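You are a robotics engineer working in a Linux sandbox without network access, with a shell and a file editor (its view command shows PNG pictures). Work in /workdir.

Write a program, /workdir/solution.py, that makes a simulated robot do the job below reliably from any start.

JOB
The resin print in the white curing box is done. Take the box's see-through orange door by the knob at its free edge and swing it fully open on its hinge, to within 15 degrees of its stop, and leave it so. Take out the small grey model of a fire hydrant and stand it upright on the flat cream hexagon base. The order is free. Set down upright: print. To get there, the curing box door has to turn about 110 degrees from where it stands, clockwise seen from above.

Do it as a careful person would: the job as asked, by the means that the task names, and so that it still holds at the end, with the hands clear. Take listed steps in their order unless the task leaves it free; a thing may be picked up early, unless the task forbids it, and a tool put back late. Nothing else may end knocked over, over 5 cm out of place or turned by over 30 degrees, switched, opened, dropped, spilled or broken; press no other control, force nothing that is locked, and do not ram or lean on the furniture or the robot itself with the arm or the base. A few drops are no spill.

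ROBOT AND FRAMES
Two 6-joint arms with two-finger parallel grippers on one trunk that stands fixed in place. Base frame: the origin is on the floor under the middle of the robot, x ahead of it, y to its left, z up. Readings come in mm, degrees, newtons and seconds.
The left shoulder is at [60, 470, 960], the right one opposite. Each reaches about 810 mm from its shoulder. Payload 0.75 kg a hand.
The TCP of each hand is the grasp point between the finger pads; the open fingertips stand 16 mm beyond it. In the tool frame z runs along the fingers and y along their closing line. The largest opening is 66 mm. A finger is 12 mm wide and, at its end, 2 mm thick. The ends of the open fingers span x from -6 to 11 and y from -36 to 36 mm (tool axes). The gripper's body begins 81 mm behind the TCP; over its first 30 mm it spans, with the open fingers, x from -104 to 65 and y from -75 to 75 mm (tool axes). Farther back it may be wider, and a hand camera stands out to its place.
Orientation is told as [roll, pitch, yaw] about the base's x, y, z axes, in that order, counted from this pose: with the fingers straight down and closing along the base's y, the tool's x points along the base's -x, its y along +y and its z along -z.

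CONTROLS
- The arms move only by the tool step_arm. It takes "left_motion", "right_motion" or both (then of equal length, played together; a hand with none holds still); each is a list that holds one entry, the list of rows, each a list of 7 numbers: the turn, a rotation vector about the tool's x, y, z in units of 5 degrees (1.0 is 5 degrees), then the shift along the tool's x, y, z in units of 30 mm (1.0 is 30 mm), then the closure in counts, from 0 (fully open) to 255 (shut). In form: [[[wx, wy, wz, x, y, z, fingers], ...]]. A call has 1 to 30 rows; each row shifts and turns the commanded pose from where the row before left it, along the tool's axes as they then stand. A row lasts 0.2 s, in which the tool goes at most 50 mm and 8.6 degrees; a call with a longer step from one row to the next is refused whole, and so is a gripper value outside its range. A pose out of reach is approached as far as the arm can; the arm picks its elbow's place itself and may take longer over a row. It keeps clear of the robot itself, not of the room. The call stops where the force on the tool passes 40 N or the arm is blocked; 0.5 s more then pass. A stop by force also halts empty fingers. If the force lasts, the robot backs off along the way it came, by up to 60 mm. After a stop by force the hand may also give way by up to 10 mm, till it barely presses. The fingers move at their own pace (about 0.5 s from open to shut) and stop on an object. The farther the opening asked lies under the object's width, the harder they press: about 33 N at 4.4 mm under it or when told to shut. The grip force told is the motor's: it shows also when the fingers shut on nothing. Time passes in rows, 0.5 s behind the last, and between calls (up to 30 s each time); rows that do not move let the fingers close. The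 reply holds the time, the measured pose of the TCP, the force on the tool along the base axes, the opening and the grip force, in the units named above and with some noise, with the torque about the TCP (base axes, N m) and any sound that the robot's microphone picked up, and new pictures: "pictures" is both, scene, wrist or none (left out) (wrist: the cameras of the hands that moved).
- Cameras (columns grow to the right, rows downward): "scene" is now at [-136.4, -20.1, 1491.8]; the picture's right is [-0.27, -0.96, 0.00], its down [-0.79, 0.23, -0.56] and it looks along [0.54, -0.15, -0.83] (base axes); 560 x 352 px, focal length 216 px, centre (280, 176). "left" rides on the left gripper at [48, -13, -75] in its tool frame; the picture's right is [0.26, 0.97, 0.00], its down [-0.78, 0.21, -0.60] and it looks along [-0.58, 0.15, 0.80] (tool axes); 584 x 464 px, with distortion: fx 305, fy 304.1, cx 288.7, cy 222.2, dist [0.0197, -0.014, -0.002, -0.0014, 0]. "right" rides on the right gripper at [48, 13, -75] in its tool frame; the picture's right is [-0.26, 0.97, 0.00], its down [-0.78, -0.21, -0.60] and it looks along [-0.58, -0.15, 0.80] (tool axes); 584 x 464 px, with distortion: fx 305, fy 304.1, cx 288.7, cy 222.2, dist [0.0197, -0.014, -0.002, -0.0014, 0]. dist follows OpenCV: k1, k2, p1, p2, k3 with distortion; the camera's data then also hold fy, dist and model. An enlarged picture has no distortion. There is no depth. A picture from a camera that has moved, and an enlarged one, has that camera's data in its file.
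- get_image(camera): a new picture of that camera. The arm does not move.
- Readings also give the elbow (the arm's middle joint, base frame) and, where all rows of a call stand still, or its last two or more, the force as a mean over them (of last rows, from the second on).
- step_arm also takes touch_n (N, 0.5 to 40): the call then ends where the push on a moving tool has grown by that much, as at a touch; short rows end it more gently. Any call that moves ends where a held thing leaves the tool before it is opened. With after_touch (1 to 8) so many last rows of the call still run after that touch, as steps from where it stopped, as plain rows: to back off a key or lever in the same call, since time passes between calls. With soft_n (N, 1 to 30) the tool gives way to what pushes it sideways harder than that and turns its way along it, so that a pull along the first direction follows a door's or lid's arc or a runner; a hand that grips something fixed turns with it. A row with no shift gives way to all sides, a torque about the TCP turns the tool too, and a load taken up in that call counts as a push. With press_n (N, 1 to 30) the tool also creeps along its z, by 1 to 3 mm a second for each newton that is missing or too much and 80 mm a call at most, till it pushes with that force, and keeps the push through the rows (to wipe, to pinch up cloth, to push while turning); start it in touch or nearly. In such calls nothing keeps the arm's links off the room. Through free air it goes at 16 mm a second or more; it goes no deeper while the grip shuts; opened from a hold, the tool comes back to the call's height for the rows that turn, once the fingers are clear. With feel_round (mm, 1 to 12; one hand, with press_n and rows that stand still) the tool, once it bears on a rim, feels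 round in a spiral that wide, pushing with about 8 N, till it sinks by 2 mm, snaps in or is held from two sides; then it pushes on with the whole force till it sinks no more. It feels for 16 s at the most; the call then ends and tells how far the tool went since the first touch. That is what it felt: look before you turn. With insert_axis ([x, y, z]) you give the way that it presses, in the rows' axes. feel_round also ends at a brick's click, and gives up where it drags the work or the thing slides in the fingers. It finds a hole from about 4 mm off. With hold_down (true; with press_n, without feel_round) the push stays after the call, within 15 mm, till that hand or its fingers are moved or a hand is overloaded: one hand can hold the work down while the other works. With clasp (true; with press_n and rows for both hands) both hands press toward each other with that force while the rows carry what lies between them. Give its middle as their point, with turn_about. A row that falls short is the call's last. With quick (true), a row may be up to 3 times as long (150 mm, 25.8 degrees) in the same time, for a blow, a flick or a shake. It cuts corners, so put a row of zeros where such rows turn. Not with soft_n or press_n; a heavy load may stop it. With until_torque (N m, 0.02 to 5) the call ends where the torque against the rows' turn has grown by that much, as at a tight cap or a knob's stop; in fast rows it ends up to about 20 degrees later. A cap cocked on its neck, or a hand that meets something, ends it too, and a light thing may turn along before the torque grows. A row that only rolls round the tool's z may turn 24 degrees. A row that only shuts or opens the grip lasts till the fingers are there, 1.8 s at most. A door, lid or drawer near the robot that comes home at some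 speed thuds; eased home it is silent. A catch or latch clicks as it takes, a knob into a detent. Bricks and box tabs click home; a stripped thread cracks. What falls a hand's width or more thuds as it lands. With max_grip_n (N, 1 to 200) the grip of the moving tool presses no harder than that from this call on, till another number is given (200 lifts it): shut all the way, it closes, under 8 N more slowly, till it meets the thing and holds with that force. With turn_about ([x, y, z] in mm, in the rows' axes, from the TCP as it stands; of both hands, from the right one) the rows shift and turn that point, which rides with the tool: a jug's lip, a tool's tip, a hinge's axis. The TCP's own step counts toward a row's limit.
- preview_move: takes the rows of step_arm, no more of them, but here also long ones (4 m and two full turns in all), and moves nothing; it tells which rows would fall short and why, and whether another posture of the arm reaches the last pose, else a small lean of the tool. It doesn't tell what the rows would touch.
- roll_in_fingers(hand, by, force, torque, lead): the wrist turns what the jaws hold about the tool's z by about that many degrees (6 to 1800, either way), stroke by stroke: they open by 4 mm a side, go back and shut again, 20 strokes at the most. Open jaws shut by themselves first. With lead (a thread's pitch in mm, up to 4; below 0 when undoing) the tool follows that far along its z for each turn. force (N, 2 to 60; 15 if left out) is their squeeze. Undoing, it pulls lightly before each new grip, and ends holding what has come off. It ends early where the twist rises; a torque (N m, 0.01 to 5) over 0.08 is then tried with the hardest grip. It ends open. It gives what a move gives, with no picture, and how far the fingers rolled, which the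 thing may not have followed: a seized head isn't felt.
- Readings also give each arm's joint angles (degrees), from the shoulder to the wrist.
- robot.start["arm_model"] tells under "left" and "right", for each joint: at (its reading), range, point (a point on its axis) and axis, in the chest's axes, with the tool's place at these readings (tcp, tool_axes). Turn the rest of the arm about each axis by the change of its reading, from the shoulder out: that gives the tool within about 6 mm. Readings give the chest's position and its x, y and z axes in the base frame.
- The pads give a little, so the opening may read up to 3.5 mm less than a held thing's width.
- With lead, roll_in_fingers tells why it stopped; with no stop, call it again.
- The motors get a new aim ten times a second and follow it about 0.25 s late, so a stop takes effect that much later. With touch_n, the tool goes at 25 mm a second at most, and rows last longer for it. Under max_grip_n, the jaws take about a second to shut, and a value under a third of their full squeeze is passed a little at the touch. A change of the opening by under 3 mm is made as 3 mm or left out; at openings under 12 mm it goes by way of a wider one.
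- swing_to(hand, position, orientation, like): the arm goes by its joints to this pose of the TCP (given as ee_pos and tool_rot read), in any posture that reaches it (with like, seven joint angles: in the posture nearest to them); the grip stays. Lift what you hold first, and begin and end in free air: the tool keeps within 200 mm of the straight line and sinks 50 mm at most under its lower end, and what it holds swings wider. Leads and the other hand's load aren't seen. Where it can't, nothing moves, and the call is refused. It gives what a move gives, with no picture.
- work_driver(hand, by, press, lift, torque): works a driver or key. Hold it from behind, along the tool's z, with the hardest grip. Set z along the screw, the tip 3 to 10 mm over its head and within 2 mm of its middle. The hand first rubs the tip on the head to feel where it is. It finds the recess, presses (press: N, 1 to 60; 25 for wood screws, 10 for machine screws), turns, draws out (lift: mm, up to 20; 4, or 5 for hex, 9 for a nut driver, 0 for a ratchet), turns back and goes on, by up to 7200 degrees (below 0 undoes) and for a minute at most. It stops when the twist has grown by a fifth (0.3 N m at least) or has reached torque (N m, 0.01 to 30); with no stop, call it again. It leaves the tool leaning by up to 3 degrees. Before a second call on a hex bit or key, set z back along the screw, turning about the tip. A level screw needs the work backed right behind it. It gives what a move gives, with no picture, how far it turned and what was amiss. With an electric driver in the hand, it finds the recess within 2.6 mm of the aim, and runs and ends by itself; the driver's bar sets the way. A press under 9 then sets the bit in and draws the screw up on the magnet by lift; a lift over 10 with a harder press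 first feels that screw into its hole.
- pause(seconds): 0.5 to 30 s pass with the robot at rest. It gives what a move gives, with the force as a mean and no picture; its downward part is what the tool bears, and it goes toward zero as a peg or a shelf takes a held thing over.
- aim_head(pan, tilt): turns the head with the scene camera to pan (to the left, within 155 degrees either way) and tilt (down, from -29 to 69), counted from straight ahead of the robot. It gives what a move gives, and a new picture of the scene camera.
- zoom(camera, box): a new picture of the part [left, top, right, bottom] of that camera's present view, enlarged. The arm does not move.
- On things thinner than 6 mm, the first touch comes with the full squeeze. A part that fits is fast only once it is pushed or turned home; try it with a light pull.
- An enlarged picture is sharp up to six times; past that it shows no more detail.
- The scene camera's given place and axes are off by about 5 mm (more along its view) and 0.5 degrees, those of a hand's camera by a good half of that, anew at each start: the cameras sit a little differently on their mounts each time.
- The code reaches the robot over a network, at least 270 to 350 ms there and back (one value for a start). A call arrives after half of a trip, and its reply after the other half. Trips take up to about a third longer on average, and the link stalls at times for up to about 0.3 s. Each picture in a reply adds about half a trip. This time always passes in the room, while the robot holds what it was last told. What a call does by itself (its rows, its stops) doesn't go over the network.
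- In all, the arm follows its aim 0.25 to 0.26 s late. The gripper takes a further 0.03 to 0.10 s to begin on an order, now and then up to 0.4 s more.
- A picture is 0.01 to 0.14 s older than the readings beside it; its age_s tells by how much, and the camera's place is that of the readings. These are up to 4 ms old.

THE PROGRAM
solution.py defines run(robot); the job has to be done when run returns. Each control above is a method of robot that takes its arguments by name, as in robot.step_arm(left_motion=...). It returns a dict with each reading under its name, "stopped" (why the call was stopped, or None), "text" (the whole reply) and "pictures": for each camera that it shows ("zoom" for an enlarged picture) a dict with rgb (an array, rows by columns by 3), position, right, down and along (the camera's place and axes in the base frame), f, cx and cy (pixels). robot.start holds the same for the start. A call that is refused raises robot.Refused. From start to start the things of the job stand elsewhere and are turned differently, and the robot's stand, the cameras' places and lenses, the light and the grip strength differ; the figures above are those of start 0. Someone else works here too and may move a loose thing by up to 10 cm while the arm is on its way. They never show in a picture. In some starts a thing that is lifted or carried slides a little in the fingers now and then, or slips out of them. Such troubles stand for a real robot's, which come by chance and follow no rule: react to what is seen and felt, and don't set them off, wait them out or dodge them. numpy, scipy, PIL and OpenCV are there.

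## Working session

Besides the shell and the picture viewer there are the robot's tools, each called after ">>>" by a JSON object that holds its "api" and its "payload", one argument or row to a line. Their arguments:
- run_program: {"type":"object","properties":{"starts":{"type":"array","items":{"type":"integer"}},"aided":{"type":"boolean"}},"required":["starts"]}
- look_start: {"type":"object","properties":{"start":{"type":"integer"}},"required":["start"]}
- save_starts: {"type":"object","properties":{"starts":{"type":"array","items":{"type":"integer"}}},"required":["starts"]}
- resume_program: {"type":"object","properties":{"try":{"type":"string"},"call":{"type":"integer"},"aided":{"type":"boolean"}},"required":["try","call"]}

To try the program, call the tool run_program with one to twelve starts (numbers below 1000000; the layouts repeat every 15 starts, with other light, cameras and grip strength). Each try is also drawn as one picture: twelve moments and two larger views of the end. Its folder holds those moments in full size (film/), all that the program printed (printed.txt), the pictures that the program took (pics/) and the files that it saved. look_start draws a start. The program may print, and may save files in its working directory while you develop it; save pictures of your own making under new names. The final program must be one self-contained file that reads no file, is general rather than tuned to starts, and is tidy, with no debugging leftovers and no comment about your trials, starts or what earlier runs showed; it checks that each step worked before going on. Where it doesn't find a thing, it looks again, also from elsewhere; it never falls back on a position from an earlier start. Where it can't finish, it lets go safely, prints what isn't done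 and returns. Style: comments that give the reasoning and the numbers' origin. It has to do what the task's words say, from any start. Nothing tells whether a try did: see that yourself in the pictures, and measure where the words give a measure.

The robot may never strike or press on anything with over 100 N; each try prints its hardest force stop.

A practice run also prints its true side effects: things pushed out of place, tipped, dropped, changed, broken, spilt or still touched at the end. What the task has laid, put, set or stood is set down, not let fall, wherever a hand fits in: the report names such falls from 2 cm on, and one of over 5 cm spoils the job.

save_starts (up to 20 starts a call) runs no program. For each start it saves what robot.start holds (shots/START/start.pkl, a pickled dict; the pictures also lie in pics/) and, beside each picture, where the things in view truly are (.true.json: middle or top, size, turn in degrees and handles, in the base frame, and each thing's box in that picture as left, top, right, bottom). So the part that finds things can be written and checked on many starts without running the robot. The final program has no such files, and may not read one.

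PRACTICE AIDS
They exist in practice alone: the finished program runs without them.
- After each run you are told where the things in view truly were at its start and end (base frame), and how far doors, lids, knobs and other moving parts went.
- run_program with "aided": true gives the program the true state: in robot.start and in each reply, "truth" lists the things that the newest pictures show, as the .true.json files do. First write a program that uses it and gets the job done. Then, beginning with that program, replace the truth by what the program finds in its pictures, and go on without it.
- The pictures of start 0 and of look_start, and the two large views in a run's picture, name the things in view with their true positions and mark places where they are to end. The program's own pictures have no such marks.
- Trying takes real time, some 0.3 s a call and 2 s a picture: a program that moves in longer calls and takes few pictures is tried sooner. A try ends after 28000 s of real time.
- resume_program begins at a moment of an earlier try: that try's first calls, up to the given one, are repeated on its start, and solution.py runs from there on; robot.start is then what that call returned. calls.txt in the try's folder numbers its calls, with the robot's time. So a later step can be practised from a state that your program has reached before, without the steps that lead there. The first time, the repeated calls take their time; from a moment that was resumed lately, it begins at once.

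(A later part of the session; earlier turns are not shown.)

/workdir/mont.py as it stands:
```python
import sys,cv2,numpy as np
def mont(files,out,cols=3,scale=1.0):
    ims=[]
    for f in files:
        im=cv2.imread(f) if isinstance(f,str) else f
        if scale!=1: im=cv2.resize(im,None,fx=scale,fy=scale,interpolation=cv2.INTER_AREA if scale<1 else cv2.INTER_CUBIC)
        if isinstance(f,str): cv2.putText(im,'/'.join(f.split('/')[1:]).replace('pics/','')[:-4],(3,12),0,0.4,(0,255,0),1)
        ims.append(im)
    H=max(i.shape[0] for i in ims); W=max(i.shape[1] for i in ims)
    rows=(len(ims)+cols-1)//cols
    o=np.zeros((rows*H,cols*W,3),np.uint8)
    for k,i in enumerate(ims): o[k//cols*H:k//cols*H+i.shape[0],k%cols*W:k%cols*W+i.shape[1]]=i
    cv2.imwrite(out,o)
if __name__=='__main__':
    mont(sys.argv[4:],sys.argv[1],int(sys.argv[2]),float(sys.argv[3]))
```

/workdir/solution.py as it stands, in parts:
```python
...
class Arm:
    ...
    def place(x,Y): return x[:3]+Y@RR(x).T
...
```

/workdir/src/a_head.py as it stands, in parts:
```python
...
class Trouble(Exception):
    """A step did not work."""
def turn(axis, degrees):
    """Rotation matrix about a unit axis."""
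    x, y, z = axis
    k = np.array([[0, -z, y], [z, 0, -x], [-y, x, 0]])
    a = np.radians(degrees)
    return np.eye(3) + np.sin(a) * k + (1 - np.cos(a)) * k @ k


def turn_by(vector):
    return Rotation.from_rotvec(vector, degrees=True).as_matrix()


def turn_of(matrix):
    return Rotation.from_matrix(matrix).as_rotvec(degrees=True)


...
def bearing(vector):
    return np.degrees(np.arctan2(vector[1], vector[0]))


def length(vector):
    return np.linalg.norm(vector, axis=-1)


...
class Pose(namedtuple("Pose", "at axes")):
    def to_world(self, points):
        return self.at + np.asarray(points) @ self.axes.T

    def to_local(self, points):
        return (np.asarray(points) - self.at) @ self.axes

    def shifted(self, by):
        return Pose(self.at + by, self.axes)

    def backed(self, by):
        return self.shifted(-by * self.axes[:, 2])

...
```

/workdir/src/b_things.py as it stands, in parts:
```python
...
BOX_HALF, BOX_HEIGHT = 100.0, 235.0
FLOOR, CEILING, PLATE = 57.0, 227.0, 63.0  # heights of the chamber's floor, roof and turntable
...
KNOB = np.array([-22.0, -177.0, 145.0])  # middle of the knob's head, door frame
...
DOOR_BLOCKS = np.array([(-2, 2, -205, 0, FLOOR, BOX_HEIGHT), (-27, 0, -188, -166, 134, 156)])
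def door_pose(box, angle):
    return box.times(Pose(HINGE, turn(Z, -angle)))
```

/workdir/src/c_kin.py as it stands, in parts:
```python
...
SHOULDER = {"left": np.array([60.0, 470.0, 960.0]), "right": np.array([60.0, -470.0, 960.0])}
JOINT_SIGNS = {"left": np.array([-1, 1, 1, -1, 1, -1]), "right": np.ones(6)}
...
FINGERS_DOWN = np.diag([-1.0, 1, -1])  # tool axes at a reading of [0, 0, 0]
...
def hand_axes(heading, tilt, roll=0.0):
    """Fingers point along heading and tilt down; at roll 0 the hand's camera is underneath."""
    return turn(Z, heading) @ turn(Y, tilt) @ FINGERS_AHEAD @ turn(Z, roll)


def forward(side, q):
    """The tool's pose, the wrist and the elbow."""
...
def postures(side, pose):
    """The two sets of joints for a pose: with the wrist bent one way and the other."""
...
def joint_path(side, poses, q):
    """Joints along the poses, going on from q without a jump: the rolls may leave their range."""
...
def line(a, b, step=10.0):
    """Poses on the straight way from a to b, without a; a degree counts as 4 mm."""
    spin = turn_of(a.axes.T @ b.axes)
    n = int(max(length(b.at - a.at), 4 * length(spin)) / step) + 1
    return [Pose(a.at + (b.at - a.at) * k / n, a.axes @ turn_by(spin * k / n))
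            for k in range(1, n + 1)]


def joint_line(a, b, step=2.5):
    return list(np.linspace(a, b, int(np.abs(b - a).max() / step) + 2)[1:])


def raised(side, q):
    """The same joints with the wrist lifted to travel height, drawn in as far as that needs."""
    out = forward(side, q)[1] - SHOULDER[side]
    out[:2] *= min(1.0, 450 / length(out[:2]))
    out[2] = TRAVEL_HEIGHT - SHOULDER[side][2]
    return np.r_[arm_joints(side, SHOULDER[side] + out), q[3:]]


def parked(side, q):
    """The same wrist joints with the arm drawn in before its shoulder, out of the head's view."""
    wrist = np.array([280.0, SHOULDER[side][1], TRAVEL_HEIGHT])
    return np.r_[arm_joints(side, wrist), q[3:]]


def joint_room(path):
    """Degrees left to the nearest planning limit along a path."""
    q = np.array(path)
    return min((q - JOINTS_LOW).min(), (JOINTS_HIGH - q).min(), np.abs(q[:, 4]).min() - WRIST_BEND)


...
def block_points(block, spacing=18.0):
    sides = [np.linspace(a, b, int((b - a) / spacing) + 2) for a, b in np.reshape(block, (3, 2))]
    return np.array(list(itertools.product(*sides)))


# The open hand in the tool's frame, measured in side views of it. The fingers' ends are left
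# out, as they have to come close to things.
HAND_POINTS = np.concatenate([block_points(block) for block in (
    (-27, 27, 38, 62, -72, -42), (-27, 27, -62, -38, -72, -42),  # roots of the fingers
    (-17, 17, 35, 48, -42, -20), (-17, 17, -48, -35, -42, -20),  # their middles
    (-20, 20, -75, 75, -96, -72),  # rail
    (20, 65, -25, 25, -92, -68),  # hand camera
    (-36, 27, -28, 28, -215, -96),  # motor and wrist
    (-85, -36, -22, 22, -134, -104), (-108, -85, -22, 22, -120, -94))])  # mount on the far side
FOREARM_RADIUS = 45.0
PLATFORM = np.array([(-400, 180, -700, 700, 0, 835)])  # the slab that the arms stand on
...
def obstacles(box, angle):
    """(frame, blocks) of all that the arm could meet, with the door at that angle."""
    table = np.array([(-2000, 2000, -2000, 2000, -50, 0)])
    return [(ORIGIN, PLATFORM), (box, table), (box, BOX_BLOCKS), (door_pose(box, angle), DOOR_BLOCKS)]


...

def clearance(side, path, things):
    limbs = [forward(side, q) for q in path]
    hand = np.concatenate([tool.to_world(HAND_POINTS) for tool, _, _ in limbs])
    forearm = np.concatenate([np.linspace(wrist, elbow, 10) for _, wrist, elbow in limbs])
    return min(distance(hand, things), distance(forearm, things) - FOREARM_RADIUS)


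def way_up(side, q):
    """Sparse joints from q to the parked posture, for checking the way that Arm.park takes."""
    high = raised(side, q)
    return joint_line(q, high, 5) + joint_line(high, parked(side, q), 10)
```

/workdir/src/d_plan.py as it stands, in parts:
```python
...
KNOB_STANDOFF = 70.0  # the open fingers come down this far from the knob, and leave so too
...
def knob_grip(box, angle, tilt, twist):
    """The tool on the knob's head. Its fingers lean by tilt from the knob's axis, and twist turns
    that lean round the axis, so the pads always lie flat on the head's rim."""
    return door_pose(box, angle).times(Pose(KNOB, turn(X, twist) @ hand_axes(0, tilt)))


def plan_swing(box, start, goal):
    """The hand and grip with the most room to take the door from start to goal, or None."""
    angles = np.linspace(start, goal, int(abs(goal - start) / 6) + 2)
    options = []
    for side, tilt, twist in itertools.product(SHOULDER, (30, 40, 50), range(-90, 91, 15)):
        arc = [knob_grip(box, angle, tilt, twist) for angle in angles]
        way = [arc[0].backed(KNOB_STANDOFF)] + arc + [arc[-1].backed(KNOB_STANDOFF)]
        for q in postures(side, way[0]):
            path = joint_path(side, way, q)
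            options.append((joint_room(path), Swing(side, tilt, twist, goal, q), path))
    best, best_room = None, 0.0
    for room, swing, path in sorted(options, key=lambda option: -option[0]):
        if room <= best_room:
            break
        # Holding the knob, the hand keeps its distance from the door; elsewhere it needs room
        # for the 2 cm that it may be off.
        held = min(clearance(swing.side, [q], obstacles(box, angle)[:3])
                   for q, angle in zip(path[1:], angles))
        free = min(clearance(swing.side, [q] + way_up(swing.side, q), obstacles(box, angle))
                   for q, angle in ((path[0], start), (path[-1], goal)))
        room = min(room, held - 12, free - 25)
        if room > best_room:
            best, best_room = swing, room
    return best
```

```bash
cd /workdir/src; cat > e_vis.py <<'EOF'

# ---------------------------------------------------------------------------------------------
# Seeing. A shape is a list of layers, a layer a list of convex parts, a part an array of points.
# Each layer adds the outline of its parts taken together.
# ---------------------------------------------------------------------------------------------
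def lathe(profile, corners=32):
    """A part turned about z from (radius, height) pairs."""
    a = np.arange(corners) * 2 * np.pi / corners
    return np.concatenate([np.c_[r * np.cos(a), r * np.sin(a), np.full(corners, z)]
                           for r, z in profile])


def cuboid(*block):
    return np.array(list(itertools.product(*np.reshape(block, (3, 2)))), float)


BOX_TOP = cuboid(-99.5, 99.5, -99.5, 99.5, BOX_HEIGHT - 1, BOX_HEIGHT - 1)
BOX_SHAPE = [[BOX_TOP], [cuboid(-100, 100, -100, 100, FLOOR, BOX_HEIGHT - 1)],
             [cuboid(-100, 100, -100, 100, 3, BOX_HEIGHT - 1)]]
# The knob's frame has the door's axes and stands in the middle of its head.
KNOB_PARTS = [lathe(profile) @ turn(Y, -90).T for profile in (
    [(9.5, -5), (11, -3.5), (11, 3.5), (9.5, 5)], [(5, -18), (5, -3)])]
DOOR_SHAPE = [[cuboid(*DOOR_BLOCKS[0])], [part + KNOB for part in KNOB_PARTS]]
BASE_HEIGHT = 14.0
BASE_TOP = lathe([(41, BASE_HEIGHT)], 6)
BASE_SHAPE = [[BASE_TOP], [lathe([(42, 0), (42, BASE_HEIGHT - 1), (41, BASE_HEIGHT)], 6)]]

Fit = namedtuple("Fit", "pose quality")  # quality: the share of the outline that lies on edges


class View:
    """A picture without distortion, with its camera."""

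    def __init__(self, picture):
        self.rgb = picture["rgb"]
        self.camera = Pose(np.array(picture["position"], float),
                           np.array([picture[k] for k in ("right", "down", "along")], float).T)
        self.f, self.centre = picture["f"], np.array([picture["cx"], picture["cy"]])
        self.size = np.array(self.rgb.shape[1::-1])
        # The root evens out edges in shade and in light; blurring takes out the grain.
        self.tone = np.sqrt(cv2.GaussianBlur(self.rgb / np.float32(255), (0, 0), 1.2) + 0.01)
        gx, gy = (cv2.Sobel(self.tone, cv2.CV_32F, *order) / 8 for order in ((1, 0), (0, 1)))
        self.xx, self.xy, self.yy = (gx * gx).sum(2), (gx * gy).sum(2), (gy * gy).sum(2)

    def project(self, points):
        p = self.camera.to_local(points)
        return self.centre + self.f * p[..., :2] / np.maximum(p[..., 2:], 1.0)

    def pixel_size(self, point):
        return self.camera.to_local(point)[2] / self.f

    @staticmethod
    def sample(image, pixels):
        return map_coordinates(image, [pixels[..., 1] - 0.5, pixels[..., 0] - 0.5], order=1)

    def colour(self, points):
        """The median colour at these points."""
        pixels = self.project(points)
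        return np.array([np.median(self.sample(self.rgb[..., c].astype(float), pixels))
                         for c in range(3)])

    def plan(self, middle, half_width, pixel):
        """The level plane through middle, as a camera far above would see it."""
        n, far = int(2 * half_width / pixel), 1e6
        row, column = (np.mgrid[:n, :n] + 0.5 - n / 2) * pixel
        source = self.project(middle + column[..., None] * X - row[..., None] * Y) - 0.5
        rgb = cv2.remap(self.rgb, source.astype(np.float32), None, cv2.INTER_LINEAR)
        return View(dict(rgb=rgb, position=middle + far * Z, right=X, down=-Y, along=-Z,
                         f=far / pixel, cx=n / 2, cy=n / 2))

    def outline(self, shape, pose, spacing=3.0):
        """Points of the outline in the shape's frame, and their normals in the picture."""
        points, normals = [], []
        for layer in shape:
            flat = [self.project(pose.to_world(part)).astype(np.float32) for part in layer]
            hulls = [cv2.convexHull(corners, returnPoints=False)[:, 0] for corners in flat]
            for k, (part, hull) in enumerate(zip(layer, hulls)):
                ahead = np.roll(hull, -1)
                sides = (flat[k][ahead] - flat[k][hull]).astype(float)
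                ends = np.r_[0, np.cumsum(length(sides))]
                along = np.arange(spacing / 2, ends[-1], spacing)
                i = np.searchsorted(ends, along, "right") - 1
                share = ((along - ends[i]) / length(sides[i]))[:, None]
                spots = part[hull[i]] * (1 - share) + part[ahead[i]] * share
                pixels = self.project(pose.to_world(spots))
                shown = np.ones(len(spots), bool)
                for other in set(range(len(layer))) - {k}:
                    polygon = flat[other][hulls[other]]
                    shown &= np.array([cv2.pointPolygonTest(polygon, tuple(pixel), False) < 0
                                       for pixel in pixels], bool)
                points.append(spots[shown])
                normals.append((sides[i, ::-1] * (1, -1) / length(sides[i])[:, None])[shown])
        return np.concatenate(points), np.concatenate(normals)

    def search(self, shape, guesses, reach, count, blur=1.5):
        """Slide each guess across the picture by up to reach mm; the poses that match best.
        Only the edges' direction counts, so neither light nor wood grain favours a place."""
        strength = self.xx + self.yy + 0.012 ** 2  # weaker edges than this are mostly grain
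        field = cv2.GaussianBlur(np.dstack([self.xx - self.yy, 2 * self.xy]) / strength[..., None],
                                 (0, 0), blur)
        found = []
        for guess in guesses:
            points, normals = self.outline(shape, guess, 4.0)
            scale = self.pixel_size(guess.at)
            r = int(reach / scale) + 1
            padded = np.pad(field, ((2 * r, 2 * r), (2 * r, 2 * r), (0, 0)))
            score = np.zeros((2 * r + 1, 2 * r + 1), np.float32)
            for (u, v), (a, b) in zip(self.project(guess.to_world(points)).astype(int), normals):
                if -r <= u < self.size[0] + r and -r <= v < self.size[1] + r:
                    window = padded[v + r:v + 3 * r + 1, u + r:u + 3 * r + 1]
                    score += window @ np.float32([a * a - b * b, 2 * a * b]) / len(points)
            rows, columns = np.nonzero((score == cv2.dilate(score, np.ones((15, 15)))) & (score > 0))
            for k in np.argsort(-score[rows, columns])[:count]:
                shift = self.camera.axes @ [columns[k] - r, rows[k] - r, 0] * scale
                found.append((score[rows[k], columns[k]], guess.shifted(shift)))
        return [pose for _, pose in sorted(found, key=lambda item: -item[0])[:count]]

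    def nearest_edges(self, pixels, normals, reach):
        """Offsets along the normals to the best edges within reach, and where there is one."""
        steps = np.arange(-reach - 0.5, reach + 0.6, 0.5)
        spots = pixels[:, None] + normals[:, None] * steps[:, None]
        xx, xy, yy = (self.sample(image, spots) for image in (self.xx, self.xy, self.yy))
        a, b = normals[:, :1], normals[:, 1:]
        across = xx * a * a + 2 * xy * a * b + yy * b * b
        edge = np.sqrt(np.maximum(4 * across - 3 * (xx + yy), 0))  # 0 when 30 degrees askew
        before, here, after = edge[:, :-2], edge[:, 1:-1], edge[:, 2:]
        worth = np.where((here >= before) & (here > after) & (here > 0.005),
                         np.sqrt(np.minimum(here, 0.05)) * np.exp(-(steps[1:-1] / reach) ** 2), 0)
        best = np.arange(len(pixels)), worth.argmax(1)
        peak = (before - after)[best] / np.minimum((before - 2 * here + after)[best], -1e-9)
        return steps[1:-1][best[1]] + 0.25 * np.clip(peak, -1, 1), worth[best] > 0

    def fit(self, shape, guess, spread, reaches=(8, 6, 4, 3, 2, 2)):
        """Draw the outline onto the edges. Spread tells how far the guess may be off: along
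        the base's axes and about them, 0 where it is sure."""
        def placed(change):
            return Pose(guess.at + (change * spread)[:3], turn_by((change * spread)[3:]) @ guess.axes)

        change = np.zeros(6)
        for reach in reaches:
            points, normals = self.outline(shape, placed(change))
            pixels = self.project(placed(change).to_world(points))
            offsets, found = self.nearest_edges(pixels, normals, reach)
            slopes = np.stack([((self.project(placed(change + nudge).to_world(points)) - pixels)
                                * normals).sum(1) * 100 for nudge in np.eye(6) / 100], 1)
            step = np.zeros(6)
            for _ in range(5):  # least squares that let go of points on other things' edges
                weighted = slopes.T * found / (1 + ((offsets - slopes @ step) * 4 / reach) ** 2)
                step = np.linalg.solve(weighted @ slopes + np.eye(6), weighted @ offsets - change)
            change = change + step
        return Fit(placed(change), np.mean(found & (np.abs(offsets - slopes @ step) < 1.2)))


def best_of(fits, least):
    return max((fit for fit in fits if fit.quality >= least), key=lambda f: f.quality, default=None)

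EOF
cat > g_arm.py <<'EOF'

# ---------------------------------------------------------------------------------------------
# Moving.
# ---------------------------------------------------------------------------------------------
class Arm:
    """One arm. Friction leaves each joint behind its command, on the side that it came from, by
    up to 2 degrees (2 cm at the tool). That lag is learnt from every free move and added to the
    commands, which brings the reading to within about 2 mm."""

    def __init__(self, robot, side):
        self.robot, self.side, self.reply = robot, side, robot.start
        self.command = self.tool
        self.closure = 0
        self.lag_rising = np.array([-0.2, 0.1, -0.1, -0.3, -0.3, -0.3])
        self.lag_falling = np.array([0.2, 1.8, 0.9, 0.3, 0.4, 0.3])

    def reading(self, name):
        return np.array(self.reply[f"{self.side}_{name}"], float)

    @property
    def tool(self):
        axes = Rotation.from_euler("xyz", self.reading("tool_rot"), degrees=True).as_matrix()
        return Pose(self.reading("ee_pos"), axes @ FINGERS_DOWN)

    @property
    def joints(self):
        told = np.delete(self.reading("joint angles"), 2) * JOINT_SIGNS[self.side]
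        return joint_path(self.side, [self.tool], told)[0]

    @property
    def lag(self):
        lag = self.joints - joint_path(self.side, [self.command], self.joints)[0]
        limit = np.array([1.5, 4, 3, 0.7, 0.7, 0.7])
        return np.clip(lag, -limit, limit)

    def read(self):
        self.reply = self.robot.pause(seconds=0.5)

    def follow(self, path, row=25.0, free=True, **options):
        """Go through these joints in rows of at most so many mm. Free: it touches nothing."""
        q, lag, commands = self.joints, self.lag, [self.command]
        recent = np.zeros(6)
        for goal in path:
            # A joint that is to move by under 0.2 degrees gets only a part of its lag.
            share = np.minimum(np.abs(goal - q) / 0.2, 1)
            lag = lag + share * (np.where(goal > q, self.lag_rising, self.lag_falling) - lag)
            commands += line(commands[-1], forward(self.side, goal - lag)[0], row)
            recent, q = 0.7 * recent + goal - q, goal
        rows = [[*(turn_of(a.axes.T @ b.axes) / 5), *(a.to_local(b.at) / 30), self.closure]
                for a, b in zip(commands, commands[1:] + commands[-1:])]
        for first in range(0, len(rows), 30):
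            part = [[float(value) for value in entry] for entry in rows[first:first + 30]]
            self.reply = self.robot.step_arm(**{f"{self.side}_motion": [part]}, **options)
            self.command = commands[min(first + 30, len(commands) - 1)]
            behind = length(self.command.at - self.tool.at)
            if self.reply["stopped"] or behind > 45:  # friction and sag explain up to 3 cm
                self.command = self.tool
                raise Trouble(f"the {self.side} arm stopped: {self.reply['stopped'] or 'fell short'}")
        if free:
            self.lag_rising = np.where(recent > 0.4, self.lag, self.lag_rising)
            self.lag_falling = np.where(recent < -0.4, self.lag, self.lag_falling)

    def move(self, *stations, step=12.0, **options):
        """Straight lines through the stations, at step mm a row."""
        poses = [self.tool]
        for station in stations:
            poses += line(poses[-1], station, step)
        self.follow(joint_path(self.side, poses[1:], self.joints), **options)

    def grip(self, closure, **options):
        self.closure = closure
        rows = [[0, 0, 0, 0, 0, 0, closure]] * 2
        self.reply = self.robot.step_arm(**{f"{self.side}_motion": [rows]}, **options)
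        return float(self.reading("opening"))

    def park(self):
        """Up first, then home."""
        q = self.joints
        high = raised(self.side, q)
        self.follow(joint_line(q, high) + joint_line(high, parked(self.side, q)), row=32)

    def set_out(self, q):
        """From the parked posture to q. The wrist is set first, far from everything, because
        swing_to takes a way of its own; then the arm comes down from above."""
        home, high = parked(self.side, q), raised(self.side, q)
        pose = forward(self.side, home)[0]
        angles = Rotation.from_matrix(pose.axes @ FINGERS_DOWN).as_euler("xyz", degrees=True)
        self.reply = self.robot.swing_to(
            hand=self.side, position=pose.at.tolist(), orientation=angles.tolist(),
            like=np.insert(home * JOINT_SIGNS[self.side], 2, 0).tolist())
        self.command = pose
        if np.abs(self.joints - home).max() > 15:
            raise Trouble(f"the {self.side} arm did not take the planned posture")
        self.follow(joint_line(home, high) + joint_line(high, q), row=32)

EOF
cat > dev.py <<'EOF'

# ======================= development only =======================
import pickle, traceback
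np.set_printoptions(precision=1, suppress=True, linewidth=200)
LOG=[]; TRUTH={}; TAG=['']
class Rec:
    def __init__(s,robot):
        s._r=robot; s.start=robot.start; s.Refused=robot.Refused; s._note(robot.start)
    def _note(s,r):
        for o in r.get('truth',[]) or []: TRUTH[o['name']]=o
    def __getattr__(s,name):
        f=getattr(s._r,name)
        def g(**kw):
            r=f(**kw); s._note(r)
            if name=='zoom':
                p=dict(r['pictures']['zoom']); LOG.append(dict(tag=TAG[0],cam=kw['camera'],pic=p,truth=dict(TRUTH),now=r.get('truth'),arms=dict(LAST)))
            elif 'time_s' in r: LAST.update({k:v for k,v in r.items() if k not in('pictures','truth','text')})
            if r.get('stopped'): print('   STOPPED',name,r['stopped'])
            for l in r['text'].splitlines():
                if name in('step_arm','swing_to','pause') and not l.startswith(('left_','right_','time_s','chest','head')): print('   TEXT',l[:200])
            return r
        return g
LAST={}
_follow=Arm.follow
def follow(self,path,**kw):
    try: _follow(self,path,**kw)
    finally:
        g=forward(self.side,path[-1])[0]
        print(f"  {self.side[0]} t={self.reply['time_s']} at",self.tool.at,'err',self.tool.at-g.at,turn_of(self.tool.axes@g.axes.T),'F',self.reading('wrist_force'),'q',np.round(self.joints).astype(int),'op',self.reading('opening'))
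Arm.follow=follow
def tbox():
    o=TRUTH['curing box']; return Pose(np.array([*o['centre'][:2],760.]),turn(Z,o['yaw']))
EOF
cat > x1.py <<'EOF'
def look(robot,camera,point,half,tag):
    TAG[0]=tag
    full=View(robot.get_image(camera=camera)['pictures'][camera])
    h=min(half/full.pixel_size(point),full.size[1]/2); hw=h*full.size/full.size[1]
    u=np.clip(full.project(point),hw,full.size-hw)
    v=View(robot.zoom(camera=camera,box=[int(round(x)) for x in (*(u-hw),*(u+hw))])['pictures']['zoom']); LOG[-1]['guess']=point
    return v
def knob(robot,arm,guess):
    v=look(robot,arm.side,guess.at,45,'knob'); LOG[-1]['pose']=tuple(guess)
    f=best_of([v.fit([KNOB_PARTS],p,np.array([15,15,15,3,3,3])) for p in v.search([KNOB_PARTS],[guess],30,3,2)],0.3)
    print('  knob',round(f.quality,2),f.pose.at-guess.at)
    return f.pose.at
def run(robot):
  robot=Rec(robot)
  try:
    arms={s:Arm(robot,s) for s in SHOULDER}
    for a in arms.values(): a.park()
    robot.aim_head(pan=0,tilt=44)
    look(robot,'scene',np.array([560,-50,830.]),330,'wide')
    box=tbox()
    look(robot,'scene',box.to_world([-20,0,130]),200,'box')
    look(robot,'scene',np.array(TRUTH['bare hexagon base']['centre']),90,'base')
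    angle=0
    while angle<97:
        sw=plan_swing(box,angle,104) if angle>30 else plan_swing(box,angle,52)
        print(sw); arm=arms[sw.side]; arm.read()
        arm.set_out(sw.joints)
        g=knob_grip(box,angle,sw.tilt,sw.twist); k=Pose(g.at,door_pose(box,angle).axes)
        for back in (25,0):
            k=Pose(knob(robot,arm,k),k.axes)
            arm.move(Pose(k.at,g.axes).backed(back))
        k=Pose(knob(robot,arm,k),k.axes); print('  in tool',arm.tool.to_local(k.at))
        print('  grip',arm.grip(255))
        n=int(np.ceil((sw.goal-angle)/18)); st=np.linspace(angle,sw.goal,n+1)
        for a,b in zip(st,st[1:]):
            off=arm.tool.at-knob_grip(box,a,sw.tilt,sw.twist).at
            arm.follow(joint_path(sw.side,[knob_grip(box,x,sw.tilt,sw.twist).shifted(off) for x in np.linspace(a,b,7)[1:]],arm.joints),free=False)
        arm.grip(0); arm.move(arm.tool.backed(KNOB_STANDOFF)); arm.park()
        look(robot,'scene',box.to_world([-90,20,130]),230,'door')
        box=tbox(); angle=TRUTH['curing box door']['now']; print('door',angle,'box',TRUTH['curing box']['centre'],TRUTH['curing box']['yaw'])
    look(robot,'scene',box.to_world([-40,0,90]),80,'print')
    h=TRUTH['hydrant print']; print(h,box.to_local(h['centre']))
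    H=np.array(h['centre'])+[0,0,5]; arm=arms['right']; arm.read(); yaw=bearing(box.axes[:,0])
    best=None
    for hd in (0,5,-5,10,-10,15,-15):
        g=Pose(H,hand_axes(yaw+hd,38,180)); pre=g.shifted(box.axes@[-70,0,15])
        for q in postures('right',pre):
            path=joint_path('right',line(pre,g),q); room=min(joint_room(path),clearance('right',path,obstacles(box,angle))-2,clearance('right',way_up('right',q),obstacles(box,angle))-20)
            print(hd,q,round(joint_room(path)),round(clearance('right',path,obstacles(box,angle))),round(clearance('right',way_up('right',q),obstacles(box,angle))))
            if best is None or room>best[0]: best=(room,q,g)
    room,q,g=best
    if room>-6:
        arm.set_out(q); look(robot,'right',H,60,'hyd70')
        arm.move(g.shifted(box.axes@[-40,0,15])); look(robot,'right',H,50,'hyd40')
        arm.move(g.shifted(box.axes@[-70,0,15])); arm.park()
  finally:
    pickle.dump(LOG,open('log.pkl','wb'))
EOF
cat a_head.py b_things.py c_kin.py d_plan.py e_vis.py g_arm.py dev.py x1.py > ../solution.py
```

```text
(no output)
```

>>> {"api": "run_program", "payload": {
  "starts": [0,2],
  "aided": true
}}

```text
start 0: the program ran to its end; ended at 116 s after 56 calls; force stops 0; side effects: none; picture: runs/007_start0/film.png
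truly, at the start (base frame, mm): curing box door middle [473.0, -27.0, 906.0], turned to 0.0 degrees (shut 0.0, open 110.0); bare hexagon base middle [618.0, -214.0, 767.0], turned -30.0 degrees; curing box middle [544.0, 49.0, 877.0], turned 45.0 degrees
truly, at the end (base frame, mm): curing box door middle [315.0, -11.0, 906.0], turned to 101.5 degrees (shut 0.0, open 110.0); hydrant print middle [508.0, 15.0, 851.0], turned 45.0 degrees; bare hexagon base middle [618.0, -214.0, 767.0], turned -30.0 degrees
truly, parts that move: curing box door turns from 0 (shut) to 110 (open) degrees: 0 at the start, 0 to 101.5 on the way, 101.5 at the end; start key slides from 0 (shut) to 2 (open) mm: -0 at the start, -0 to -0 on the way, -0 at the end; shaker cup slides from 0 (shut) to 4 (open) mm: -0 at the start, -0 to -0 on the way, -0 at the end; shaker switch turns from -9 (shut) to 9 (open) degrees: -9 at the start, -9 to -9 on the way, -9 at the end; turntable switch turns from -9 (shut) to 9 (open) degrees: -9 at the start, -9 to -9 on the way, -9 at the end; curing plate turns from 0 (shut) to 360 (open) degrees: 0 at the start, -0.1 to 0 on the way, -0.1 at the end
 -7.4  -2. ] [ 0.1  0.3 -1.7] F [-5.2 20.3  4.1] q [-78  43  82 -73 -44 -10] op 65.9
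  knob 0.93 [1.  0.4 1. ]
   TEXT left joints allow a turn about the tool's z of: [180.0, -170.0]
  l t=87.5 at [ 360.7 -129.1  908.1] err [ 0.1 -1.1 -0.4] [0.  0.1 0.1] F [-7.1 20.8  4. ] q [-74  47  76 -74 -42  -7] op 65.9
  knob 0.93 [ 0.1  0.5 -1.2]
  in tool [-0.8  1.5 -0.7]
   TEXT left joints allow a turn about the tool's z of: [180.0, -170.0]
  grip 18.4
   TEXT left joints allow a turn about the tool's z of: [210.0, -140.0]
  l t=92.5 at [ 312.8 -110.9  906.4] err [ 1.8 -2.5 -0.1] [-0.6 -0.2  0.3] F [  4.7 -15.9   0.4] q [-73  38  95 -41 -35 -34] op 18.4
   TEXT left joints allow a turn about the tool's z of: [230.0, -110.0]
  l t=94.8 at [272.2 -79.9 906.3] err [ 1.  -3.7 -0.1] [-0.9  0.   0.1] F [  3.7 -13.    0.2] q [-69  31 110  -2 -37 -62] op 18.4
   TEXT left joints allow a turn about the tool's z of: [250.0, -90.0]
  l t=97.0 at [241.6 -37.5 905.9] err [-1.4 -3.2 -0.4] [-0.7  0.5 -0.5] F [  2.9 -13.9   0.4] q [-62  27 119  34 -46 -83] op 18.4
   TEXT left joints allow a turn about the tool's z of: [250.0, -90.0]
   TEXT left joints allow a turn about the tool's z of: [250.0, -90.0]
  l t=101.0 at [236.7  33.4 905.9] err [ -0.4   0.5 -13.6] [ 1.3  0.7 -0.4] F [  6.2 -11.3  -9.8] q [-56  19 133  39 -51 -83] op 65.9
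   TEXT left joints allow a turn about the tool's z of: [250.0, -90.0]
   TEXT left joints allow a turn about the tool's z of: [250.0, -90.0]
  l t=112.7 at [ 395.4  372.9 1399.1] err [-5.3  0.9  3.8] [-0.3 -0.7 -0.3] F [11.9 -2.4  6.6] q [  0 -27 114  39 -51 -83] op 65.9
door 101.5 box [544.0, 49.0, 877.0] 45.0
{'name': 'hydrant print', 'centre': [508.0, 15.0, 851.0], 'size': [44.0, 40.0, 57.0], 'yaw': 45.0, 'tilt': 0, 'foot_top_z': [823.0, 880.0]} [-49.5   1.4  91. ]
0 [  48.5   30.6   99.6 -128.7    3.5  -49.1] -9 7 0
0 [ 48.5  30.6  99.6  51.3  -3.5 130.9] -9 7 0
5 [ 46.6  30.6  99.6 129.7   3.4  48.2] -9 4 0
5 [  46.6   30.6   99.6  -50.3   -3.4 -131.8] -9 4 0
-5 [  50.3   30.9   99.2 -101.     8.2  -72.5] -4 11 0
-5 [ 50.3  30.9  99.2  79.   -8.2 107.5] -4 11 0
10 [ 44.8  30.9  99.2 101.2   8.1  72.4] -4 0 0
10 [  44.8   30.9   99.2  -78.8   -8.1 -107.6] -4 0 0
-10 [ 52.   31.3  98.3 -91.5  13.3 -77.8] 1 6 0
-10 [ 52.   31.3  98.3  88.5 -13.3 102.2] 1 6 0
15 [43.1 31.3 98.3 91.6 13.3 77.7] 1 0 0
15 [  43.1   31.3   98.3  -88.4  -13.3 -102.3] 1 0 0
-15 [ 53.7  32.   97.  -85.6  18.5 -79.5] 6 0 0
-15 [ 53.7  32.   97.   94.4 -18.5 100.5] 6 0 0

start 2: the program crashed; ended at 122 s after 59 calls; force stops 1, the hardest at 40 N; side effects: cure box is still touched; picture: runs/007_start2/film.png
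truly, at the start (base frame, mm): curing box door middle [465.0, -4.0, 906.0], turned to 0.0 degrees (shut 0.0, open 110.0); bare hexagon base middle [512.0, -172.0, 767.0], turned -169.0 degrees; start key middle [470.0, -60.0, 793.0], slid to -0.0 (shut 0.0, open 2.0); curing box middle [570.0, 0.0, 877.0], turned 0.0 degrees; rough round base middle [660.0, -195.0, 764.0], turned 0.0 degrees
truly, at the end (base frame, mm): curing box door middle [367.0, 129.0, 906.0], turned to 104.4 degrees (shut 0.0, open 110.0); hydrant print middle [519.0, 4.0, 851.0], turned -1.0 degrees; bare hexagon base middle [512.0, -172.0, 767.0], turned -169.0 degrees; curing box middle [569.0, 1.0, 877.0], turned -1.0 degrees; curing plate middle [569.0, 1.0, 821.0], turned to -0.3 degrees (shut 0.0, open 360.0); start key middle [468.0, -58.0, 793.0], slid to -0.0 (shut 0.0, open 2.0); rough round base middle [660.0, -195.0, 764.0], turned 0.0 degrees; unpainted plaque middle [665.0, -270.0, 762.0], turned -84.0 degrees
truly, parts that move: curing box door turns from 0 (shut) to 110 (open) degrees: 0 at the start, 0 to 104.7 on the way, 104.4 at the end; start key slides from 0 (shut) to 2 (open) mm: -0 at the start, -0 to -0 on the way, -0 at the end; shaker cup slides from 0 (shut) to 4 (open) mm: -0 at the start, -0 to -0 on the way, -0 at the end; turntable switch turns from -9 (shut) to 9 (open) degrees: -9 at the start, -9 to -9 on the way, -9 at the end; curing plate turns from 0 (shut) to 360 (open) degrees: -0 at the start, -0.3 to -0 on the way, -0.3 at the end
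0
{'name': 'hydrant print', 'centre': [520.0, 2.0, 851.0], 'size': [44.0, 40.0, 57.0], 'yaw': 0.0, 'tilt': 0, 'foot_top_z': [823.0, 880.0]} [-50.   2.  91.]
0 [ 63.8  45.9  70.2 -60.5  54.3 -82.7] 9 8 21
0 [ 63.8  45.9  70.2 119.5 -54.3  97.3] 9 8 21
5 [ 63.   43.6  74.7 -62.7  48.8 -83.4] 12 4 26
5 [ 63.   43.6  74.7 117.3 -48.8  96.6] 12 4 26
-5 [ 64.4  48.5  65.2 -58.5  59.9 -82.2] 6 11 26
-5 [ 64.4  48.5  65.2 121.5 -59.9  97.8] 6 11 26
10 [ 62.1  41.6  78.6 -65.1  43.3 -84.2] 14 0 21
10 [ 62.1  41.6  78.6 114.9 -43.3  95.8] 14 0 21
-10 [ 64.8  51.4  59.5 -56.6  65.6 -81.8] 2 5 17
-10 [ 64.8  51.4  59.5 123.4 -65.6  98.2] 2 5 17
15 [ 61.1  39.8  82.1 -67.6  37.9 -85. ] 16 0 14
15 [ 61.1  39.8  82.1 112.4 -37.9  95. ] 16 0 14
-15 [ 65.1  54.7  52.9 -54.9  71.6 -81.7] -9 0 15
-15 [ 65.1  54.7  52.9 125.1 -71.6  98.3] -9 0 15
   TEXT right joints allow a turn about the tool's z of: [250.0, -90.0]
   STOPPED step_arm stopped in row 9 (right hand): the force on the tool passed its limit at 40 N (the readings are from after the stop); the commanded pose is now the measured one
   TEXT right joints allow a turn about the tool's z of: [250.0, -90.0]
   TEXT stops so far: 1, the hardest at 40 N
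   TEXT stopped in row 9 (right hand): the force on the tool passed its limit at 40 N (the readings are from after the stop); the commanded pose is now the measured one
  r t=122.2 at [446.9  19.6 990.5] err [ -3.1  17.6 119.5] [10.8 -6.6  0.8] F [ 4.9 17.3  4.2] q [ 66  38  64 -61  60 -81] op 65.5
Traceback (most recent call last):
  File "solution.py", line 610, in run
    arm.set_out(q); look(robot,'right',H,60,'hyd70')
    ~~~~~~~~~~~^^^
  File "solution.py", line 524, in set_out
    self.follow(joint_line(home, high) + joint_line(high, q), row=32)
    ~~~~~~~~~~~^^^^^^^^^^^^^^^^^^^^^^^^^^^^^^^^^^^^^^^^^^^^^^^^^^^^^^
  File "solution.py", line 551, in follow
    try: _follow(self,path,**kw)
         ~~~~~~~^^^^^^^^^^^^^^^^
  File "solution.py", line 488, in follow
    raise Trouble(f"the {self.side} arm stopped: {self.reply['stopped'] or 'fell short'}")
<run_path>.Trouble: the right arm stopped: stopped in row 9 (right hand): the force on the tool passed its limit at 40 N (the readings are from after the stop); the commanded pose is now the measured one
```

```bash
cd /workdir; grep -v "joints allow" runs/007_start0/printed.txt | cut -c1-170 | head -19; cat > showlog.py <<'EOF'
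import sys,pickle,glob,cv2,numpy as np
from mont import mont
def load(pat,tags=None):
    out=[]
    for f in sorted(glob.glob('runs/'+pat+'/log.pkl')):
        for e in pickle.load(open(f,'rb')):
            if isinstance(e,dict) and (tags is None or e['tag'] in tags): e['run']=f.split('/')[1]; out.append(e)
    return out
def label(im,t): cv2.putText(im,t,(3,14),0,0.5,(0,255,0),1); return im
if __name__=='__main__':
    L=load(sys.argv[1],sys.argv[2].split(','))
    mont([label(e['pic']['rgb'][:,:,::-1].copy(),e['run']+' '+e['tag']) for e in L],'tmp/m.png',int(sys.argv[3]),float(sys.argv[4]))
EOF
python3 showlog.py '007*' wide,base,door,print 5 0.62
```

```text
  l t=6.7 at [ 265.   472.6 1074.9] err [-3.   2.4  4.2] [-1.3 -1.5  0.4] F [12.3 -1.4  8.2] q [  2 -28 114  -1  96 -54] op 65.9
  r t=11.2 at [ 273.6 -470.5 1073.7] err [-2.8 -0.3  3.4] [ 0.5 -1.3  0.1] F [9.2 2.1 4.5] q [ -1 -28 114   0  94  38] op 65.9
Swing(side='right', tilt=30, twist=45, goal=52, joints=array([ 22. ,  22.5, 113. , -71.5, -44.5,  94.4]))
  r t=31.2 at [ 484.8 -153.1  930.7] err [0.1 2.5 1. ] [0.5 0.1 0.2] F [2.9 0.7 4.4] q [ 22  23 113 -71 -45  95] op 65.9
  knob 0.81 [-13.9  26.1  -8.2]
  r t=34.5 at [488.1 -89.7 906.6] err [1.  1.  0.9] [-0.2 -0.4 -0.2] F [-11.2  -7.9   5.4] q [ 30  30 106 -63 -39  90] op 65.9
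  knob 0.98 [ -1.  -10.    5.6]
  r t=37.1 at [494.3 -80.6 899.4] err [-0.9 -1.4 -3.1] [-0.3  0.1  0.2] F [-14.  -11.8   6.5] q [ 31  32 103 -64 -38  92] op 65.9
  knob 0.99 [-0.2 -0.6 -0.1]
  in tool [-2.4  2.2 -0.1]
  grip 18.0
  r t=42.2 at [ 451.3 -103.1  906.3] err [4.6 1.2 4.1] [ 0.8 -1.   0.2] F [10.9  6.3  5.3] q [ 39  23 121 -18 -35  60] op 18.0
  r t=44.4 at [ 404.4 -115.6  908.9] err [ 5.7 -1.4  2.6] [ 0.5 -0.8 -0.5] F [7.2 3.6 2.2] q [ 54  18 129  33 -40  31] op 18.0
  r t=46.7 at [ 354.1 -113.5  910.8] err [ 3.2 -3.   1.9] [ 0.5  0.2 -0.7] F [ -1.6 -15.5   5.3] q [ 70  19 125  74 -53  13] op 18.0
  r t=50.4 at [ 288.1 -127.3  927.1] err [ 0.3 -0.4 -9.8] [-1.1  0.5 -0.1] F [ 4.3 12.5 -9.5] q [ 81  12 131  84 -59   9] op 65.9
  r t=61.7 at [ 381.1 -639.7 1292.4] err [-0.7  0.5 -0.5] [ 0.4 -0.1  0. ] F [11.7  2.7  6.6] q [  0 -26 114  84 -59   9] op 65.9
door 51.6 box [544.0, 49.0, 877.0] 45.0
Swing(side='left', tilt=30, twist=-60, goal=104, joints=array([-80.1,  37.4,  91.8, -72.4, -47.9, -13.8]))
  l t=81.5 at [300.1 -91.3 922.6] err [-1.4 -0.5  0.1] [-0.1 -0.2  0.2] F [ 0.1 -4.4  4.7] q [-80  38  92 -72 -48 -14] op 65.9
```

View /workdir/tmp/m.png

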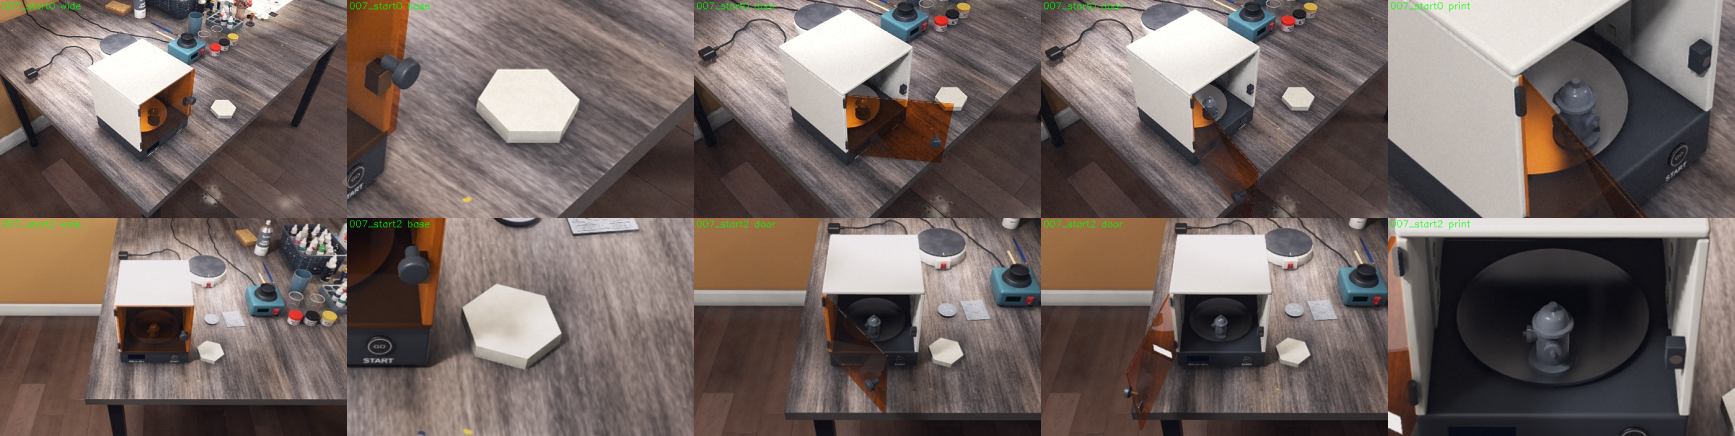

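```bash
cd /workdir/src; python3 - <<'EOF'
s=open('c_kin.py').read()
s=s.replace('''FOREARM_RADIUS = 45.0''','''FINGER_ENDS = np.concatenate([block_points((-6, 11, y, y, -10, 16)) for y in (-36, 36)])
FOREARM_RADIUS = 45.0''')
s=s.replace('''def clearance(side, path, things):
    limbs = [forward(side, q) for q in path]
    hand = np.concatenate([tool.to_world(HAND_POINTS) for tool, _, _ in limbs])''','''def clearance(side, path, things, with_ends=True):
    limbs = [forward(side, q) for q in path]
    points = np.r_[HAND_POINTS, FINGER_ENDS] if with_ends else HAND_POINTS
    hand = np.concatenate([tool.to_world(points) for tool, _, _ in limbs])''')
s=s.replace("joint_line(q, high, 5) + joint_line(high, parked(side, q), 10)","joint_line(q, high) + joint_line(high, parked(side, q), 8)")
s=s.replace("""# The open hand in the tool's frame, measured in side views of it. The fingers' ends are left
# out, as they have to come close to things.""","""# The open hand in the tool's frame, measured in side views of it. The fingers' ends are kept
# apart, as they have to come close to what they take.""")
open('c_kin.py','w').write(s)
s=open('d_plan.py').read()
s=s.replace("obstacles(box, angle)[:3])","obstacles(box, angle)[:3], False)")
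open('d_plan.py','w').write(s)
s=open('g_arm.py').read()
s=s.replace("joint_line(q, high) + joint_line(high, parked(self.side, q)), row=32)","joint_line(q, high) + joint_line(high, parked(self.side, q), 4), row=44)")
s=s.replace("joint_line(home, high) + joint_line(high, q), row=32)","joint_line(home, high, 4) + joint_line(high, q), row=44)")
s=s.replace('''a degree counts as 4 mm''','''a degree counts as 6 mm''')
open('g_arm.py','w').write(s)
s=open('c_kin.py').read()
s=s.replace('''a degree counts as 4 mm''','''a degree counts as 5.5 mm''').replace("4 * length(spin)","5.5 * length(spin)")
open('c_kin.py','w').write(s)
s=open('dev.py').read()
s=s.replace("('left_','right_','time_s','chest','head')","('left','right','time_s','chest','head','stop')")
open('dev.py','w').write(s)
s=open('x1.py').read()
i=s.index("    best=None")
s=s[:i]+'''    best=None
    for hd in (0,5,-5,10,-10,15,-15):
        g=Pose(H,hand_axes(yaw+hd,35,180)); pre=g.shifted(box.axes@[-140,0,40])
        for q in postures('right',pre):
            path=joint_path('right',line(pre,g.shifted(box.axes@[-35,0,10])),q); room=min(joint_room(path),clearance('right',path,obstacles(box,angle))-10,clearance('right',way_up('right',q),obstacles(box,angle))-25)
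            if best is None or room>best[0]: best=(room,q,g,hd)
    room,q,g,hd=best; print(room,q,hd)
    if room>-3:
        arm.set_out(q)
        arm.move(g.shifted(box.axes@[-70,0,15])); look(robot,'right',H,60,'hyd70')
        arm.move(g.shifted(box.axes@[-45,0,12])); look(robot,'right',H,50,'hyd40')
        arm.move(g.shifted(box.axes@[-70,0,15]))
  finally:
    pickle.dump(LOG,open('log.pkl','wb'))
'''
s=s.replace("[guess],30,3,2)","[guess],40,3,2)").replace("guess.at,45,'knob'","guess.at,55,'knob'").replace("box.to_world([-90,20,130]),230","box.to_world([-120,20,130]),250")
open('x1.py','w').write(s)
EOF
cat a_head.py b_things.py c_kin.py d_plan.py e_vis.py g_arm.py dev.py x1.py > ../solution.py
```

```text
(no output)
```

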